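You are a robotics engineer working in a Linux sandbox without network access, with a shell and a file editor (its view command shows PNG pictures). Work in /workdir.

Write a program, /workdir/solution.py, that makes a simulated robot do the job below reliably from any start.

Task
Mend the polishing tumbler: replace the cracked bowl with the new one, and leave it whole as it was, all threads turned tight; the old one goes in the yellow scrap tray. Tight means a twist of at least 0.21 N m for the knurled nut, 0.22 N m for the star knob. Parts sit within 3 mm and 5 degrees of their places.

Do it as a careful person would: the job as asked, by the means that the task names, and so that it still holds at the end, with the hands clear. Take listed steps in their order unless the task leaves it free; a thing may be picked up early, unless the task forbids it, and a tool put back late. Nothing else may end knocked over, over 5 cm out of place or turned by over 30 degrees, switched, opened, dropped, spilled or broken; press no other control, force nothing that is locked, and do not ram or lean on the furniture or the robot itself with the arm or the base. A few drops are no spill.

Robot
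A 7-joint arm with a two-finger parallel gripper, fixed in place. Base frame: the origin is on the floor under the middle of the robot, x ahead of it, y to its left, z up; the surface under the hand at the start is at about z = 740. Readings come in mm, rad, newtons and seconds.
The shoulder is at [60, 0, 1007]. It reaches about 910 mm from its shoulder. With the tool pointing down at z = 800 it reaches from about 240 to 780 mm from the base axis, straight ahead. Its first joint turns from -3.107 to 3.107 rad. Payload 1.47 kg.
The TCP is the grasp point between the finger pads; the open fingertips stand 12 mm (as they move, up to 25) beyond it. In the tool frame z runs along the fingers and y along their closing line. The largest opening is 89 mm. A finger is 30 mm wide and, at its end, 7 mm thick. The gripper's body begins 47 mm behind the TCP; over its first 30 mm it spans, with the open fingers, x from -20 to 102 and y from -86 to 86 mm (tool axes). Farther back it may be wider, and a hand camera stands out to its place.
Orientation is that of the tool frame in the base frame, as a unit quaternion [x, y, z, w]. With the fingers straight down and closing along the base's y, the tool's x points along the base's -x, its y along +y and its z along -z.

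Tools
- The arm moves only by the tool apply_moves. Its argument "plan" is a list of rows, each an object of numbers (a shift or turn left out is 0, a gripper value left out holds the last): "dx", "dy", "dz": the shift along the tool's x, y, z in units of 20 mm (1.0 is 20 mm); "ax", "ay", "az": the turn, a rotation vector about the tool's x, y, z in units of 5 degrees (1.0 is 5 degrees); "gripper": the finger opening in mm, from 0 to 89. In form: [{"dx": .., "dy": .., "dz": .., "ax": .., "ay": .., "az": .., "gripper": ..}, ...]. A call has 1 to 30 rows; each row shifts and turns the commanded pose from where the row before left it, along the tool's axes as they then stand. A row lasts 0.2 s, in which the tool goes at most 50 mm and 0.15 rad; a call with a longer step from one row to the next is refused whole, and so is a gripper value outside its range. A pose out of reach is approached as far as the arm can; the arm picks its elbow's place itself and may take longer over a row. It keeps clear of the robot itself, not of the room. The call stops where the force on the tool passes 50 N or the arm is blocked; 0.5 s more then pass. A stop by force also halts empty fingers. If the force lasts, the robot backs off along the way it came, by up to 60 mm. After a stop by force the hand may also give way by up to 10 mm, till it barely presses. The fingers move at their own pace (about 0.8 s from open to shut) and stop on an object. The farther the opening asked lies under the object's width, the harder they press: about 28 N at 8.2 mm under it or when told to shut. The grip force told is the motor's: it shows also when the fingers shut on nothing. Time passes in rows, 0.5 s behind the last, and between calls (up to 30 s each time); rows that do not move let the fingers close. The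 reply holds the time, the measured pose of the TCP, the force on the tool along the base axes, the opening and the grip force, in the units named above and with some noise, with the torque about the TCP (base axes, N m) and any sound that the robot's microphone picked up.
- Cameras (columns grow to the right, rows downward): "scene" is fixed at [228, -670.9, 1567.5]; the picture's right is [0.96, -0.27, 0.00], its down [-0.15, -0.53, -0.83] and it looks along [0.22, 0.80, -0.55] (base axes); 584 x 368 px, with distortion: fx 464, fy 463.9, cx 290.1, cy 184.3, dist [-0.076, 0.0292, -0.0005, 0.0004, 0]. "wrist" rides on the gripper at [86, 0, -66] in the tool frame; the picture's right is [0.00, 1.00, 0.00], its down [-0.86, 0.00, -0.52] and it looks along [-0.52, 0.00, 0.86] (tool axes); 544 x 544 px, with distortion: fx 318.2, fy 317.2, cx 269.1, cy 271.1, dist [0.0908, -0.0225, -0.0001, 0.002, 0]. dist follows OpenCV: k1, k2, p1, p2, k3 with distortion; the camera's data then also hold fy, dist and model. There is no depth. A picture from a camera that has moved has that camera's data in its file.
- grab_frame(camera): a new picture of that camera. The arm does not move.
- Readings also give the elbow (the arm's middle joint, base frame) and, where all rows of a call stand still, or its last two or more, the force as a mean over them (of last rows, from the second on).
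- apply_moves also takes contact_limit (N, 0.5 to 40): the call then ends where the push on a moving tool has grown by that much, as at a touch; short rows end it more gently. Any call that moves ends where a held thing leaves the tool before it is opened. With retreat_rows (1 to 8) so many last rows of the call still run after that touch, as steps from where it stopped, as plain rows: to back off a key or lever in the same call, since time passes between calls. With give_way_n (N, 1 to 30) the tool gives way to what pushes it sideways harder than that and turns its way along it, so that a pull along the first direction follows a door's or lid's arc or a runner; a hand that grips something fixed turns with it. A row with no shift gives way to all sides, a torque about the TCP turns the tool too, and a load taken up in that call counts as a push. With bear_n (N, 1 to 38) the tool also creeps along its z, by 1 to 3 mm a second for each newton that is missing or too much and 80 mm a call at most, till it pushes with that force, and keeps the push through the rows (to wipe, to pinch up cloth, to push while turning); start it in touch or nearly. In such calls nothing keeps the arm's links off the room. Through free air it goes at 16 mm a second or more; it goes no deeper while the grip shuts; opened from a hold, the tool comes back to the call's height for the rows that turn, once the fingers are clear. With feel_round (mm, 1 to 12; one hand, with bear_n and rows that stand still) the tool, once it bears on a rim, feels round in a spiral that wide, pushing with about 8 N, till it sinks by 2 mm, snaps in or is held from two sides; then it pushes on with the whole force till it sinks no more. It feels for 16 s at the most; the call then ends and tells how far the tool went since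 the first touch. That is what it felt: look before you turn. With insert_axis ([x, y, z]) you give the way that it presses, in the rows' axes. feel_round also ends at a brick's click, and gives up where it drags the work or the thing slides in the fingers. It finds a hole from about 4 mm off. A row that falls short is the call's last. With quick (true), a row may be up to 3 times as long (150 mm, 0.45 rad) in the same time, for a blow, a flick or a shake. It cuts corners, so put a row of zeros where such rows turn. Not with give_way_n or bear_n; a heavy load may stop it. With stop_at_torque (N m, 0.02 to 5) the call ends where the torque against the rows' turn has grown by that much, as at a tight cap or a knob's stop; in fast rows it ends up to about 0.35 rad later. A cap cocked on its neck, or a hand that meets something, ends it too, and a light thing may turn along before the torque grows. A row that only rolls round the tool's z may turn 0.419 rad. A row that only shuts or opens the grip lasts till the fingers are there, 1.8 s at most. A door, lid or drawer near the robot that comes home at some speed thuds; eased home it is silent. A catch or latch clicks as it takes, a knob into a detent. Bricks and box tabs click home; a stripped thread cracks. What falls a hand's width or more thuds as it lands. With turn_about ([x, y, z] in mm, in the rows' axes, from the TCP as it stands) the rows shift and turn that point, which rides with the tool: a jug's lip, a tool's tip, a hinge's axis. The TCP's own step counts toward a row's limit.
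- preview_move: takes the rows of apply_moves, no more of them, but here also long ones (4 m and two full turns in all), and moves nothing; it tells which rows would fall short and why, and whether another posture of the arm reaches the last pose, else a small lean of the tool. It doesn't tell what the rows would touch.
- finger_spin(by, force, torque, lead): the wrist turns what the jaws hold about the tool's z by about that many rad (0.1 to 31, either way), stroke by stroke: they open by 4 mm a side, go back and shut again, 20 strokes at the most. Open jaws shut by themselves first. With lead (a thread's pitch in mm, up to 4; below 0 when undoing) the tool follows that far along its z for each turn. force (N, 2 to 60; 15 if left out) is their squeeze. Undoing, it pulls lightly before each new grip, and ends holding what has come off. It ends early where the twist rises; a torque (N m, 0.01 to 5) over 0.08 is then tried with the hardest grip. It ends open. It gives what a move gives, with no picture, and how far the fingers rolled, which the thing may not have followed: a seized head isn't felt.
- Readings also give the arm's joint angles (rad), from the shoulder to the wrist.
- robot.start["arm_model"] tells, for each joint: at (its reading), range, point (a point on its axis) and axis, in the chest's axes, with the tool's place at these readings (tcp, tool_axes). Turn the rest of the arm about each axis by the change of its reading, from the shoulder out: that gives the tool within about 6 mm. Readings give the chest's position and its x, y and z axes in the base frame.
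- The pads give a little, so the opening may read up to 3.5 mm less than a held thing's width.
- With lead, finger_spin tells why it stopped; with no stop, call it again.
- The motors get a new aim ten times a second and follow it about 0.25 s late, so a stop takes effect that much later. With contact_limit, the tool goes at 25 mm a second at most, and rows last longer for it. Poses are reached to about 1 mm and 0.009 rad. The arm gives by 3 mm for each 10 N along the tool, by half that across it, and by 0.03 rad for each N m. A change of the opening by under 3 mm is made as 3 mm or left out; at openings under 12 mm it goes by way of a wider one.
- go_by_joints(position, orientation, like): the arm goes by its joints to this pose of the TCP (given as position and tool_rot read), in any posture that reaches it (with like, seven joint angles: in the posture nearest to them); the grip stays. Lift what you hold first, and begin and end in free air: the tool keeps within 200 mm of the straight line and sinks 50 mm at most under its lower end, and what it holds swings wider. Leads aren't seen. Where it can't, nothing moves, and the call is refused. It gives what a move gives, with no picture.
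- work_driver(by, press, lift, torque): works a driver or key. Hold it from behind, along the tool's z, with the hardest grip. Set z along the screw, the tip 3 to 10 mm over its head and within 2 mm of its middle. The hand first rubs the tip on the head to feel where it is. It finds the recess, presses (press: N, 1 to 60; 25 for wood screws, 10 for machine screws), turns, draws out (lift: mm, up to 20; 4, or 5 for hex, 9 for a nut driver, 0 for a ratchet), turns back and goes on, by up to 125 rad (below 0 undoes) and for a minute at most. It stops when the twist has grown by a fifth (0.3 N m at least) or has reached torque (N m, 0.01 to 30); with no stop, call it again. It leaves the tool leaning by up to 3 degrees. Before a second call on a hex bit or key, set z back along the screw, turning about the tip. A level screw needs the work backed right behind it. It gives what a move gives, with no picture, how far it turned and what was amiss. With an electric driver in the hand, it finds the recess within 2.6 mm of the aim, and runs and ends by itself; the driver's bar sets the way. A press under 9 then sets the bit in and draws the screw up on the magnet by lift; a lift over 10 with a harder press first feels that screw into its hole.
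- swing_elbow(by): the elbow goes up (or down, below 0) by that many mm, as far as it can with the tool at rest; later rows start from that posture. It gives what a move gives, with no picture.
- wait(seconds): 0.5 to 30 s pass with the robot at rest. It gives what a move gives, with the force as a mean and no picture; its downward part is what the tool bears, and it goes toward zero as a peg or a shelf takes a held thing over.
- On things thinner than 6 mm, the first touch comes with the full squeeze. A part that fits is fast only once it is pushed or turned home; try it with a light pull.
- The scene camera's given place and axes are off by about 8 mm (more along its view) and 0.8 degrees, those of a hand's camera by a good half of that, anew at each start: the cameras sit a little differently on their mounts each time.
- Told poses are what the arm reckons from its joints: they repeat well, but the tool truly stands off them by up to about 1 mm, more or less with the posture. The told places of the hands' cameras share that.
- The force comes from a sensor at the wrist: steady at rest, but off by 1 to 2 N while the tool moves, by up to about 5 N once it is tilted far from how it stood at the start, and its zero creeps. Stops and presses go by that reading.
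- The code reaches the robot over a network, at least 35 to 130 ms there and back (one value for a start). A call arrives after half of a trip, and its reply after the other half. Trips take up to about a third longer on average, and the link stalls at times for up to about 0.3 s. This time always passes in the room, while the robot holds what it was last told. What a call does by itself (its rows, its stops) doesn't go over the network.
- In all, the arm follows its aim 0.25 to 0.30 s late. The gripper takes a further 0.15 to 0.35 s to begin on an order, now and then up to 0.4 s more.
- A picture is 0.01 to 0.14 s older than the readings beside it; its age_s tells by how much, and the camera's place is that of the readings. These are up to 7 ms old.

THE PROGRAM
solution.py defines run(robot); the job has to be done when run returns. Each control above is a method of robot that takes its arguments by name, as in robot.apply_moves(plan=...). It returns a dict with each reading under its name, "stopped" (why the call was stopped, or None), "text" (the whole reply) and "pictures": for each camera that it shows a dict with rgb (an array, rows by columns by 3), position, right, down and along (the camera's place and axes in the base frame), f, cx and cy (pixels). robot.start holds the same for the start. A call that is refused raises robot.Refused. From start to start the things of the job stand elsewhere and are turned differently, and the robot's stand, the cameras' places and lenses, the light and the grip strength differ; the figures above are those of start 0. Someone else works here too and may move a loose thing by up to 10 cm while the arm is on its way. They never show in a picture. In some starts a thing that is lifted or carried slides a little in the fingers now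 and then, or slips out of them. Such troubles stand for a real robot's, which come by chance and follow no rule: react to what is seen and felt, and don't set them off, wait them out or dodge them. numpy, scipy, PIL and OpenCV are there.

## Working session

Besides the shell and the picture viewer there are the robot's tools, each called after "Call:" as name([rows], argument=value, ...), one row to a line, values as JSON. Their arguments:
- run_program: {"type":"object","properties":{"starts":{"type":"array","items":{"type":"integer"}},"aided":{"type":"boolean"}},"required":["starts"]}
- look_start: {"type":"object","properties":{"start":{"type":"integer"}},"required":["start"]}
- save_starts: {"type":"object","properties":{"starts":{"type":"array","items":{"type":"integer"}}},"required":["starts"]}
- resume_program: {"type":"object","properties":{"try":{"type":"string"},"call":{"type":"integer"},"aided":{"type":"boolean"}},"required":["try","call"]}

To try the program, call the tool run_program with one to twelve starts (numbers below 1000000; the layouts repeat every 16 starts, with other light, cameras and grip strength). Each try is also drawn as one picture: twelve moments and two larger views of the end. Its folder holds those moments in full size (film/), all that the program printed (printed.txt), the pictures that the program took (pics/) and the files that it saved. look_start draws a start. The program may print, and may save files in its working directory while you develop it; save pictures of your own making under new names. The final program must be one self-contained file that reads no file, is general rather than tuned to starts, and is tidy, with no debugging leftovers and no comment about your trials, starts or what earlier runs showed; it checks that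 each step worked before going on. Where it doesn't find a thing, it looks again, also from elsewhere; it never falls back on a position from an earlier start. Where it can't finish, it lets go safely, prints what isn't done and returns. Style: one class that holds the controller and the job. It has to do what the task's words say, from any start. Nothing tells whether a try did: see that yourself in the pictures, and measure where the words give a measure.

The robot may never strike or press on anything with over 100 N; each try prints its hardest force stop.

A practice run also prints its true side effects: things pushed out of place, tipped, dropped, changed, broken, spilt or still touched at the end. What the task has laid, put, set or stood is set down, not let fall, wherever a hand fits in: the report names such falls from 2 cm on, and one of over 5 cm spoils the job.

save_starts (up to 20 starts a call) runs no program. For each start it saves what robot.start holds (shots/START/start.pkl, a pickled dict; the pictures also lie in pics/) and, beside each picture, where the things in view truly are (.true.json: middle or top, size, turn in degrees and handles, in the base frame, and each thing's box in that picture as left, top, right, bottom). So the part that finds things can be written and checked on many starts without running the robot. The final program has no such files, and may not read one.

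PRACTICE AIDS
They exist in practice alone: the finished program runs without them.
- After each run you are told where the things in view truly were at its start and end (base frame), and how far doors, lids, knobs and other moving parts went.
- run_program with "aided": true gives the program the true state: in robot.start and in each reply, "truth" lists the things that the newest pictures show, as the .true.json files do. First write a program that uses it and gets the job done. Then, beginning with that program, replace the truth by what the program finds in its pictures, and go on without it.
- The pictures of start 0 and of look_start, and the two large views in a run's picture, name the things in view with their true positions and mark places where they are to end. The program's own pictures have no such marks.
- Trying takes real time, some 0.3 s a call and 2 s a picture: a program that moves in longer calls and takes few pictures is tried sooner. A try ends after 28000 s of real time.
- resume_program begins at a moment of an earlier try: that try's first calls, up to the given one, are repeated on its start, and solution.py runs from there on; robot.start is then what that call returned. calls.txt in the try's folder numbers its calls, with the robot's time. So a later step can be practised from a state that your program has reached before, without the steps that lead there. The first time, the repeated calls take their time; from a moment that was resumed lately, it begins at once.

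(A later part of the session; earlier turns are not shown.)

```bash
cd /workdir; cat dev/core.py | sed -n 1,560p
```

```text
"""Replaces the cracked bowl of a polishing tumbler.

Knob, fibre washer, lid, nut, steel washer and cushion come off the stud and are
laid aside, the cracked bowl goes in the scrap tray, the new one goes on, and the
parts go back in reverse order, with nut and knob turned tight.

Lengths are in mm and angles in rad. The hand's attitude is a roll (0: camera on
the side away from the robot) and a tilt about the fingers' closing line.
LookupError means that a part is not where it should be and has to be fetched
anew; RuntimeError means that the job cannot go on.
"""
from contextlib import suppress
from itertools import product
from types import SimpleNamespace

import cv2
import numpy as np
from scipy import ndimage
from scipy.optimize import least_squares
from scipy.spatial.transform import Rotation

UP = np.array([0.0, 0.0, 1.0])
SHOULDER = np.array([60.0, 0.0, 1007.0])
ARM_SPAN = 643.0            # shoulder to wrist, a little short of full stretch
WRIST_BACK = 247.0          # wrist behind the TCP ...
WRIST_ASIDE = 76.0          # ... and beside the tool's axis
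PALM_BACK = 46.0
PAD = 24.0                  # from the TCP to where the fingertips pinch
FINGER_HALF = 15.0
GIVE = 0.3                  # mm of giving way for each newton from the side
ROLL_LIMIT = 2.2
PITCH = 1.0
STROKE_RISE = PITCH * ROLL_LIMIT / np.pi
TIGHT = 0.30                # N m

# Heights are those over a bench at BENCH; a touch ties the arm's readings to them.
BENCH = 740.0
TRAY_FLOOR = BENCH + 4
REST_TOP = BENCH + 13
STUD_TOP = BENCH + 206
PLATE_RADIUS = 50.0         # of the plate that the bowl stands on
CRUISE = STUD_TOP + 50      # TCP height at which small parts clear the tumbler
BOWL_CRUISE = STUD_TOP + 88
HOVER = 80.0                # over a place on the bench; below this the hand feels its way
RIM_GRIP = 73.0             # a bowl is held by its wall, this far from its axis

# seat: foot's height in the tumbler; hold: TCP over the foot; width: between the pads;
# rim, bore: (radius, height) of visible circles; face: ring (radii, height) with the
# colour tint (log red/green, log blue/green) and shade (log brightness), against the bench.
PARTS = dict(
    knob=dict(name='star knob', seat=191, height=20, hold=26.5, width=37.5, thread=6.2,
              rim=(17.5, 20), bore=(3.3, 20), face=(5, 13, 20), tint=(0, .03), shade=(-1.7, -.45)),
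    fibre=dict(name='fibre washer', seat=185, height=6, hold=25.6, width=27.5,
               rim=(14, 6), bore=(4, 6), face=(6, 12, 6), tint=(.75, -.12), shade=(-1.5, 0)),
    lid=dict(name='lid', seat=149, height=36, hold=38, width=42.5,
             rim=(78.05, 9), bore=(3.7, 36), face=(40, 72, 11), tint=(.03, -.07), shade=(-.2, .6)),
    nut=dict(name='knurled nut', seat=144, height=16, hold=26.5, width=27.2, thread=6.5,
             rim=(13.5, 16), bore=(4.2, 16), face=(6, 11, 16), tint=(.23, -.78), shade=(-1.2, .5)),
    steel=dict(name='steel washer', seat=139, height=5, hold=25.6, width=28.9,
               rim=(14.5, 5), bore=(5.2, 5), face=(7, 13, 5), tint=(0, .04), shade=(-.6, .7)),
    cushion=dict(name='rubber cushion', seat=131, height=8, hold=26.5, width=35.7, shut=30,
                 rim=(18, 8), bore=(4.6, 8), face=(7, 16, 8), tint=(0, .02), shade=(-1.9, -.55)),
    old=dict(name='cracked bowl', seat=85, height=70, hold=76, width=5.1, bowl=True,
             rim=(75.5, 70), bore=(4.6, 46), face=(20, 66, 70), tint=(-.14, .1), shade=(-1.4, 0)),
    new=dict(name='new bowl', seat=85, height=70, hold=76, width=5.1, bowl=True,
             rim=(75.5, 70), bore=(4.6, 46), face=(20, 66, 70), tint=(-.65, .55), shade=(-1.5, 0)))
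STACK = ('knob', 'fibre', 'lid', 'nut', 'steel', 'cushion')
TRAY = dict(size=(200, 200), z=BENCH + 22, tint=(.17, -.9), shade=(-1.0, .3))
REST = dict(size=(140, 44), z=BENCH + 6, tint=(.27, -.3), shade=(-1.1, -.1))
REST_SLOTS = (-48, 0, 48)
LID_TILTS = (0.0, 0.09, 0.17)
TOPPLE_TILTS = (np.pi / 3, -np.pi / 6)

CELL = 3.0                  # of the bench's map, which is centred on the shoulder
MAP_HALF = 330
LEVELS = BENCH + np.array([30, 75, 115, 160, 210, 265])


class TumblerMender:
    """Holds the arm's controller, the vision, the map of the bench and the job."""

    def __init__(self, robot):
        self.robot = robot
        self.reading = robot.start
        self.datum = 0.0
        self.idle_force = np.zeros(3)
        self.mount = np.zeros(6)
        self.bench_colour = None
        self.axis = self.tray = self.rest = self.held = None
        self.parts = {key: SimpleNamespace(**{**dict(
            key=key, thread=0, shut=0, bowl=False, big=spec['rim'][0] > 40, at=None, booked=None,
            offset=None, fallen=False, heading=None, on_stud=key != 'new'), **spec}) for key, spec in PARTS.items()}
        for part in self.parts.values():
            part.seat += BENCH
        ticks = np.arange(-MAP_HALF, MAP_HALF + 1) * CELL
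        self.cells = np.stack(np.meshgrid(ticks, ticks, indexing='ij'), -1) + SHOULDER[:2]
        self.bare = self.outside = None
        self.take_aim()

    # ------------------------------------------------------------------ geometry

    @staticmethod
    def bearing(point):
        return np.arctan2(point[..., 1] - SHOULDER[1], point[..., 0] - SHOULDER[0])

    @staticmethod
    def yaw(angle):
        return Rotation.from_rotvec(np.multiply.outer(angle, UP)).as_matrix()

    def attitude(self, point, roll, tilt):
        """The tool's axes, as columns, for one TCP position or many."""
        lean = np.diag([1.0, -1.0, -1.0]) @ Rotation.from_rotvec([0, tilt, 0]).as_matrix()
        return self.yaw(self.bearing(point) - roll) @ lean

    def stance(self):
        """Roll and tilt of the commanded pose."""
        heading = np.arctan2(self.frame[0, 1], -self.frame[1, 1])
        roll = (self.bearing(self.point) - heading + np.pi) % (2 * np.pi) - np.pi
        tilt = np.arcsin(self.frame[2, 0])
        return roll, tilt if abs(tilt) > 0.03 else 0.0

    def tcp_for(self, foot, offset, roll):
        """Where the TCP stands when a part, held with this offset, has its foot there."""
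        point = foot
        for _ in range(5):
            point = foot - self.yaw(self.bearing(point) - roll) @ offset
        return point

    def wrist(self, point, roll, tilt):
        along = self.attitude(point, roll, tilt)[..., 2]
        flange = point - WRIST_BACK * along
        inward = SHOULDER - flange
        inward -= along * np.sum(inward * along, -1, keepdims=True)
        return flange + WRIST_ASIDE * inward / np.linalg.norm(inward, axis=-1, keepdims=True)

    def spare_reach(self, point, roll, tilt):
        return ARM_SPAN - np.linalg.norm(self.wrist(point, roll, tilt) - SHOULDER, axis=-1)

    def within_reach(self, point, roll, tilt):
        """The point, drawn toward the robot as far as it has to be."""
        point = np.array(point, float)
        outward = self.yaw(self.bearing(point))[:, 0]
        for _ in range(6):
            point += outward * min(0.0, self.spare_reach(point, roll, tilt))
        return point

    @staticmethod
    def fingertip(gap):
        """How far the fingertips stand beyond the TCP."""
        return np.sqrt(55 ** 2 - (gap / 2 - 8.9) ** 2) - 30.04

    # ----------------------------------------------------------------------- arm

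    def pose(self):
        return (np.array(self.reading['position']) - self.datum * UP,
                Rotation.from_quat(self.reading['tool_rot']).as_matrix())

    def take_aim(self):
        self.point, self.frame = self.pose()

    def rows(self, point, frame=None):
        """The rows that take the commanded pose straight to the given one."""
        frame = self.frame if frame is None else frame
        shift, turn = point - self.point, Rotation.from_matrix(self.frame.T @ frame).as_rotvec()
        count = int(max(np.linalg.norm(shift) / 42, np.linalg.norm(turn) / 0.14)) + 1
        rows = []
        for share in np.arange(count) / count:
            axes = self.frame @ Rotation.from_rotvec(share * turn).as_matrix()
            step = np.append(axes.T @ shift / 20, np.degrees(turn) / 5) / count
            rows.append(dict(zip(('dx', 'dy', 'dz', 'ax', 'ay', 'az'), step.tolist())))
        self.point, self.frame = point, frame
        return rows

    def rows_to(self, point, roll, tilt, step=40.0):
        start, (roll0, tilt0) = self.point, self.stance()
        point = np.array(point, float)
        swing = abs(self.bearing(point) - roll - self.bearing(start) + roll0) + abs(tilt - tilt0)
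        count = int(max(np.linalg.norm(point - start) / step, swing / 0.12)) + 1
        rows = []
        for share in np.arange(1, count + 1) / count:
            way = (roll0 + share * (roll - roll0), tilt0 + share * (tilt - tilt0))
            via = self.within_reach(start + share * (point - start), *way)
            rows += self.rows(via, self.attitude(via, *way))
        return rows

    def rows_up(self, rise):
        return self.rows(self.point + rise * UP)

    def rows_roll(self, angle, pace=0.4):
        count = max(int(np.ceil(abs(angle) / pace - 1e-6)), 1)
        self.frame = self.frame @ self.yaw(angle)
        return [dict(az=float(np.degrees(angle / count) / 5)) for _ in range(count)]

    def send(self, rows, **limits):
        """Runs the rows; tells why they were stopped, or None."""
        for first in range(0, len(rows), 30):
            self.reading = self.robot.apply_moves(plan=rows[first:first + 30], **limits)
            if self.reading['stopped']:
                break
        stopped = self.reading['stopped']
        if not stopped and np.linalg.norm(self.pose()[0] - self.point) > 12:
            stopped = 'the arm fell short'
        if stopped:
            self.take_aim()
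        return stopped

    def move(self, rows):
        """A move that nothing should stop."""
        stopped = self.send(rows)
        self.check_hold()
        if stopped:
            raise RuntimeError('a move was stopped: ' + stopped)

    def feel(self, z, force=3.0):
        """Goes straight up or down to a height, gently; tells whether it touched something."""
        line, frame = self.point[:2], self.frame
        stopped = self.send(self.rows_up(z - self.point[2]), contact_limit=force)
        self.check_hold()
        if stopped:
            self.point, self.frame = np.append(line, self.point[2]), frame
        return bool(stopped)

    def grip(self, opening):
        self.send([dict(gripper=float(opening))])

    def anchor(self, point, roll, tilt, like=None):
        """Goes to a pose by the joints, which also ties the commanded pose down exactly."""
        point = np.array(point, float)
        frame = self.attitude(point, roll, tilt)
        self.reading = self.robot.go_by_joints(
            position=list(point + self.datum * UP), like=like or self.reading['joint angles'],
            orientation=list(Rotation.from_matrix(frame).as_quat()))
        self.point, self.frame = point, frame
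        if self.reading['stopped']:
            self.take_aim()
        self.check_hold()
        if self.reading['stopped']:
            raise RuntimeError('a move was stopped: ' + self.reading['stopped'])

    def settle(self, point, roll, tilt):
        """Goes exactly to a pose in free air, and zeroes the force there."""
        self.move(self.rows_to(point, roll, tilt))
        self.anchor(point, roll, tilt)
        self.idle_force = np.array(self.reading['ft_force'])

    def force(self):
        return np.array(self.reading['ft_force']) - self.idle_force

    def give_way(self):
        """The level shift that eases the force from the side."""
        return np.clip(GIVE * self.force(), -2, 2) * [1, 1, 0]

    def travel(self, point, roll, tilt=0.0):
        """Up, across above everything on the bench, and down to the point."""
        level = max(BOWL_CRUISE if self.held and self.held.bowl else CRUISE, point[2])
        rows = []
        if self.point[2] < level - 1:
            rows += self.rows_to([*self.point[:2], level], *self.stance()) + [{}]
        if not self.held and not self.stance()[1] and abs(roll - self.stance()[0]) > 1:
            rows += self.rows_roll(roll - self.stance()[0])
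        rows += self.rows_to([*point[:2], level], roll, tilt)
        if point[2] < level:
            rows += [{}] + self.rows_to(point, roll, tilt)
        self.move(rows)

    def holds(self, part):
        return -3.0 < self.reading['finger_gap'] - part.width < 2.5

    def check_hold(self):
        part = self.held
        if part and ('left the tool' in (self.reading['stopped'] or '') or not self.holds(part)):
            self.held, part.at = None, self.pose()[0] * [1, 1, 0] + BENCH * UP
            raise LookupError(f'the {part.name} slipped from the fingers')

    # -------------------------------------------------------------------- camera

    def look(self):
        picture = self.robot.grab_frame(camera='wrist')['pictures']['wrist']
        left, _, right = np.linalg.svd(np.array([picture[k] for k in ('right', 'down', 'along')]).T)
        rgb = np.asarray(picture['rgb'], np.float32)
        return SimpleNamespace(
            place=np.array(picture['position'], float), axes=left @ right, rgb=rgb,
            log=np.log(cv2.GaussianBlur(rgb, (0, 0), 0.7) + 12),
            lens=np.array([[picture['f'], 0, picture['cx']],
                           [0, picture.get('fy', picture['f']), picture['cy']], [0, 0, 1]]),
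            dist=np.array(picture.get('dist', np.zeros(5)), float))

    def camera(self, view, mount=None):
        """The camera's place and axes, corrected for how it sits on its mount."""
        mount = self.mount if mount is None else mount
        return (view.place + view.axes @ mount[:3],
                view.axes @ Rotation.from_rotvec(mount[3:]).as_matrix())

    def project(self, view, points):
        place, axes = self.camera(view)
        local = (points - place) @ axes
        x, y = (np.clip(local[..., k] / np.maximum(local[..., 2], 1e-3), -1.3, 1.3) for k in (0, 1))
        k1, k2, p1, p2, k3 = view.dist
        rr = x * x + y * y
        gain = 1 + rr * (k1 + rr * (k2 + rr * k3))
        flat = np.stack([x * gain + 2 * p1 * x * y + p2 * (rr + 2 * x * x),
                         y * gain + 2 * p2 * x * y + p1 * (rr + 2 * y * y)], -1)
        return (flat * view.lens.diagonal()[:2] + view.lens[:2, 2]).astype(np.float32)

    def sample(self, view, image, points):
        """The image's values at a 2-D array of points in space; NaN outside the picture."""
        return cv2.remap(image, self.project(view, points), None, cv2.INTER_LINEAR,
                         borderMode=cv2.BORDER_CONSTANT, borderValue=(np.nan,) * 3)

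    def plane(self, view, grid, z):
        """Log colours of the picture on a level grid."""
        return self.sample(view, view.log, np.dstack([grid, np.full(grid.shape[:2], z)]))

    def meet(self, view, rays, z, mount=None):
        place, axes = self.camera(view, mount)
        rays = rays @ axes.T
< truncated lines 318-324 >
...--------------------------------------------------------------- vision

    def tones(self, colours):
        """Shade and the two tints of log colours, against the bench."""
        red, green, blue = np.moveaxis(colours - self.bench_colour, -1, 0)
        return (red + green + blue) / 3, red - green, blue - green

    def matches(self, colours, tint, shade):
        level, red, blue = self.tones(colours)
        slack = 0.07 + 0.33 * np.hypot(*tint)
        return (np.hypot(red - tint[0], blue - tint[1]) < slack) & (shade[0] < level) & (level < shade[1])

    @staticmethod
    def ring_mean(image, inner, outer, weight=None):
        reach = int(outer + 2)
        u, v = np.mgrid[-reach:reach + 1, -reach:reach + 1]
        kernel = np.clip(np.minimum(np.hypot(u, v) - inner, outer - np.hypot(u, v)) + 1, 0, 1)
        kernel = kernel / kernel.sum() * (weight(2 * np.arctan2(v, u)) if weight else 1)
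        return cv2.filter2D(image.astype(np.float32), -1, kernel.astype(np.float32),
                            borderType=cv2.BORDER_CONSTANT)

    def ring_score(self, colours, radius):
        """For each cell, how well edges follow a circle of that many cells round it (to 1)."""
        du, dv = (np.nan_to_num(d) for d in np.gradient(colours, axis=(0, 1)))
        uu, uv, vv = (du * du).sum(2), (du * dv).sum(2), (dv * dv).sum(2)
        norm = uu + vv + 0.02 ** 2
        return (self.ring_mean((uu - vv) / norm, radius, radius, np.cos)
                + self.ring_mean(2 * uv / norm, radius, radius, np.sin))

    @staticmethod
    def grid(centre, half, step):
        ticks = np.arange(-int(half / step), int(half / step) + 1) * step
        return np.stack(np.meshgrid(ticks, ticks, indexing='ij'), -1) + centre[:2]

    def outline(self, view, centre, radius, slack, count=48):
        """Viewing rays through the strongest edge near a level circle, all the way round."""
        step = self.pixel_size(view, centre) / 3
        radii = radius + np.arange(-int(slack / step) - 7, int(slack / step) + 8) * step
        spokes = self.yaw(np.linspace(0, 2 * np.pi, count, endpoint=False))[..., 0]
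        colours = self.sample(view, view.rgb, centre + radii[None, :, None] * spokes[:, None])
        edge = np.linalg.norm(ndimage.gaussian_filter1d(colours, 2.0, axis=1, order=1), axis=2)
        seen = np.isfinite(edge).all(1)
        peak = np.nan_to_num(edge[:, 6:-6]).argmax(1) + 6
        before, top, after = (edge[np.arange(count), peak + k] for k in (-1, 0, 1))
        good = seen & (top > before) & (top > after) & (top > 0.5)
        if not good.any():
            return np.zeros((0, 3))
        found = radii[peak] + step / 2 * (before - after) / np.minimum(before - 2 * top + after, -1e-9)
        pixels = self.project(view, (centre + found[:, None] * spokes)[good])
        flat = cv2.undistortPoints(pixels[:, None].astype(float), view.lens, view.dist)[:, 0]
        return np.column_stack([flat, np.ones(len(flat))])

    def refine(self, view, foot, circles):
        """Fits concentric level circles, each (radius, height), to the edges near them."""
        slack = 2.0 * self.pixel_size(view, foot)
        edges = [(radius, self.meet(view, self.outline(view, foot + rise * UP, radius, slack), foot[2] + rise))
                 for radius, rise in circles]
        if sum(len(points) for _, points in edges) < 10:
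            return foot

        def misfit(centre):
            return np.concatenate([np.linalg.norm(points - centre, axis=1) - radius for radius, points in edges])
        return np.append(least_squares(misfit, foot[:2], loss='cauchy', f_scale=slack / 4).x, foot[2])

    def circle(self, view, centre, radius, reach):
        """The best level circle of that radius near a place, and its score."""
        step = max(0.6 * self.pixel_size(view, centre), radius / 80)
        grid = self.grid(centre, radius + reach + 3 * step, step)
        score = self.ring_score(self.plane(view, grid, centre[2]), radius / step)
        score[np.linalg.norm(grid - centre[:2], axis=2) > reach] = -1
        best = np.unravel_index(score.argmax(), score.shape)
        return self.refine(view, np.append(grid[best], centre[2]), [(radius, 0)]), score[best]

    def possible(self, view, part, places, centre, reach):
        """Which places are within reach of a centre, in sight, by the bare bench and not another part's."""
        free = np.linalg.norm(places - centre[:2], axis=-1) <= reach
        if self.bare is not None and centre[2] < LEVELS[0]:
            hidden = self.hidden_by(view, self.axis, 76, STUD_TOP - 48)
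            free &= self.read((self.distances(self.bare) < 40) & ~hidden, places)
        for other in self.parts.values():
            if other is not part and not other.on_stud and other.at is not None:
                free &= np.linalg.norm(places - other.at[:2], axis=-1) > other.rim[0]
        return free

    def spot(self, view, part, foot, reach):
        """Looks for a level part within reach of a place: its foot and a score, or None."""
        step = max(0.7 * self.pixel_size(view, foot), part.rim[0] / 60, reach / 400)
        grid = self.grid(foot, part.rim[0] + reach + 4 * step, step)
        colours = self.plane(view, grid, foot[2] + part.face[2])
        span = part.face[0] / step, part.face[1] / step
        seen = self.ring_mean(np.isfinite(colours[..., 0]), *span)
        face = self.ring_mean(self.matches(colours, part.tint, part.shade), *span) / np.maximum(seen, 0.5)
        circles = [part.bore] if part.key == 'knob' else [part.rim] if part.big else [part.rim, part.bore]
        if part.bowl:
            circles.append((part.rim[0] - part.width, part.height))
        rings = np.mean([self.ring_score(self.plane(view, grid, foot[2] + rise), radius / step)
                         for radius, rise in circles], 0)
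        score = np.where(self.possible(view, part, grid, foot, reach) & (face > 0.5), rings * face, 0)
        best = np.unravel_index(score.argmax(), score.shape)
        if score[best] < (0.2 if part.big else 0.3):
            return None
        return SimpleNamespace(foot=self.refine(view, np.append(grid[best], foot[2]), circles), score=score[best])

    def patch(self, view, part, foot, reach):
        """Looks for a patch of a part's colour and size; a long one is the part on its side, with a heading."""
        grid = self.grid(foot, reach + 2 * part.rim[0], max(0.7 * self.pixel_size(view, foot), reach / 400))
        mask = self.matches(self.plane(view, grid, foot[2] + part.height), part.tint, part.shade)
        labels, count = ndimage.label(ndimage.binary_opening(ndimage.binary_closing(mask, iterations=2), iterations=2))
        finds = []
        for label in range(1, count + 1):
            points = grid[labels == label]
            middle, (spread, ways) = points.mean(0), np.linalg.eigh(np.cov(points.T))
            short, long = np.sqrt(14 * spread)
            error = abs(long / (2 * part.rim[0]) - 1)
            if error < 0.25 and short > 0.7 * part.height and self.possible(view, part, middle, foot, reach):
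                heading = np.arctan2(ways[1, 0], ways[0, 0]) if short < 0.78 * long else None
                finds.append(SimpleNamespace(foot=np.append(middle, foot[2]), score=0.7 - error, heading=heading))
        return max(finds, key=lambda find: find.score, default=None)

    def spot_best(self, views, part, foot, reach, any_lie=False):
        """The foot of a part, from the view that shows it best, or None."""
        finders = (self.spot, self.patch) if any_lie and part.thread else (self.spot,)
        finds = list(filter(None, (finder(view, part, foot, reach) for finder, view in product(finders, views))))
        return max(finds, key=lambda find: find.score).foot if finds else None

    def boxes(self, view, kind, grid):
        """Rectangles of a colour on a grid, each with how far its size is from the right one."""
        step = grid[1, 0, 0] - grid[0, 0, 0]
        mask = self.matches(self.plane(view, grid, kind['z']), kind['tint'], kind['shade'])
        passes = int(round(6 / step))
        labels, count = ndimage.label(ndimage.binary_opening(
            ndimage.binary_closing(mask, iterations=passes), iterations=passes))
        for label in range(1, count + 1):
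            corners = cv2.boxPoints(cv2.minAreaRect(grid[labels == label].astype(np.float32))).astype(float)
            short, long = sorted((corners[1] - corners[0], corners[2] - corners[1]), key=np.linalg.norm)
            error = np.abs(np.linalg.norm([long, short], axis=1) + step - kind['size']).sum()
            if error < 25:
                yield SimpleNamespace(centre=corners.mean(0), along=long / np.linalg.norm(long),
                                      size=kind['size'], error=error)

    def find_box(self, views, kind):
        """The tray or the rest, as the view from most nearly above shows it, or None."""
        finds = [(box.error + 0.1 * np.linalg.norm(box.centre - view.place[:2]), box, view)
                 for view in views for box in self.boxes(view, kind, self.cells)]
        if not finds:
            return None
        _, box, view = min(finds, key=lambda find: find[0])
        return next(self.boxes(view, kind, self.grid(box.centre, 160, 1.0)), box)

    # ----------------------------------------------------------------------- map

    def disc(self, centre, radius):
        return np.linalg.norm(self.cells - centre[:2], axis=2) < radius

    def box(self, box, margin=0.0):
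        local = (self.cells - box.centre) @ np.array([box.along, [-box.along[1], box.along[0]]]).T
        return (np.abs(local) < np.array(box.size) / 2 + margin).all(2)

    def hidden_by(self, view, centre, radius, top):
        """The bench cells that an upright cylinder hides from a view."""
        place = self.camera(view)[0]
        sight = (place[:2] - self.cells) * (top - BENCH) / (place[2] - BENCH)
        share = np.clip(np.sum((centre[:2] - self.cells) * sight, 2) / (np.sum(sight * sight, 2) + 1e-9), 0, 1)
        return np.linalg.norm(self.cells + share[..., None] * sight - centre[:2], axis=2) < radius

    def map_bench(self, views):
        """Marks where the bench is bare (or bears a known thing), and the air in front of it."""
        standing = [(self.axis, 78, STUD_TOP - 45), (self.axis, 22, STUD_TOP + 5)] + [
            (part.at, part.rim[0], part.at[2] + part.height)
            for part in self.parts.values() if not part.on_stud and part is not self.held]
        known = np.any([self.disc(centre, radius + 10) for centre, radius, _ in standing]
                       + [self.box(box, 10) for box in (self.tray, self.rest) if box], 0)
        beside = (self.distances(known) < 20) & ~known
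        votes = np.zeros(known.shape)
        for view in views:
            colours = self.plane(view, self.cells, BENCH)
            pixels = self.project(view, np.dstack([self.cells, np.full(known.shape, BENCH)])) / len(view.rgb)
            past_fingers = pixels[..., 1] < np.where(np.abs(pixels[..., 0] - 0.5) < 0.16, 0.85, 0.57)
            seen = ndimage.binary_erosion(np.isfinite(colours[..., 0]), iterations=6) & past_fingers & ~known
            for centre, radius, top in standing:
                seen &= ~self.hidden_by(view, centre, radius + 8, top)
            level, red, blue = self.tones(ndimage.gaussian_filter(colours, (0.7, 0.7, 0)))
            even = (np.hypot(*np.gradient(level)) < 0.03) & (-0.5 < level) & (level < 0.3)
            plain = seen & (np.hypot(red, blue) < 0.06) & (even | beside & (-0.6 < level) & (level < 0))
            labels = ndimage.label(ndimage.binary_opening(plain))[0]
            touching = np.bincount(labels[beside], minlength=labels.max() + 1) > 15
            votes += np.where(touching[labels] & (labels > 0), 1, -1) * seen
        bare = ndimage.binary_closing((votes > 0) | known, iterations=2)
        self.bare = bare if self.bare is None else self.bare | bare
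        sector = np.round(np.degrees(self.bearing(self.cells)) * 2).astype(int) + 360
        distance = np.linalg.norm(self.cells - SHOULDER[:2], axis=2)
        nearest = np.full(721, np.inf)
        np.minimum.at(nearest, sector[self.bare], distance[self.bare])
        self.outside = ~self.bare & (distance < ndimage.maximum_filter1d(nearest, 3)[sector])

    def heights(self, but, floor):
        """Heights of all that rises over a floor, but for one part; strange things count as slopes."""
        strange = ~self.bare & ~self.outside
        top = np.where(strange, LEVELS[0] + 1.8 * CELL * ndimage.distance_transform_edt(strange), BENCH)
        tray = self.box(self.tray) & ~(self.box(self.tray, -9) & (floor == TRAY_FLOOR))
        things = [(tray, LEVELS[0]), (self.disc(self.axis, 81), LEVELS[3]),
                  (self.disc(self.axis, 22 if self.parts['lid'].on_stud else 6), LEVELS[4])]
        if self.rest and floor < REST_TOP:
            things.append((self.box(self.rest), LEVELS[0]))
        for part in self.parts.values():
            place = part.booked if part.on_stud else part.at
            if place is not None and part is not but:
                things.append((self.disc(place, part.rim[0] + 1), LEVELS[1 if part.bowl else 0]))
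        for mask, level in things:
            top[mask] = np.maximum(top[mask], level)
        return np.where(top > floor, top, BENCH)

    def distances(self, mask):
        return CELL * cv2.distanceTransform((~mask).astype(np.uint8), cv2.DIST_L2, cv2.DIST_MASK_PRECISE)

    def read(self, field, points):
        index = np.clip(np.rint((points[..., :2] - SHOULDER[:2]) / CELL).astype(int) + MAP_HALF, 0, 2 * MAP_HALF)
        return field[index[..., 0], index[..., 1]]

    def hand_room(self, fields, point, roll, tilt, opening):
        """Least distance of hand, camera and forearm from things, for each TCP position."""
        half = opening / 2
        shape = np.array([(x, side * y, z) for side in (-1, 1) for x, y, z in (
            (-15, half + 7, 24), (15, half + 7, 24), (0, half + 7, 24), (-15, half, 24), (15, half, 24),
            (-18, half + 28, -12), (18, half + 28, -12), (-25, half + 45, -47), (25, half + 45, -47), (0, half + 52, -47),
            (60, 30, -47), (105, 25, -47), (-40, 45, -80), (-58, 20, -75), (-58, 20, -130))])
        hand = point[:, None] + shape @ self.attitude(point, roll, tilt).transpose(0, 2, 1)
        wrist = self.wrist(point, roll, tilt)
        flange = point - WRIST_BACK * self.attitude(point, roll, tilt)[..., 2]
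        arm = np.stack([(point + flange) / 2, flange, wrist]
                       + [wrist + share * (SHOULDER + 150 * UP - wrist) for share in (0.1, 0.2)], 1)

        def room(points):
            return np.min([np.hypot(self.read(field, points), np.maximum(points[..., 2] - level, 0))
                           for level, field in zip(LEVELS, fields)], axis=(0, 2))
        from_base = np.linalg.norm(flange[:, :2] - SHOULDER[:2], axis=1) - 230
        return np.min([room(hand), room(arm) - 50, from_base], 0)
```

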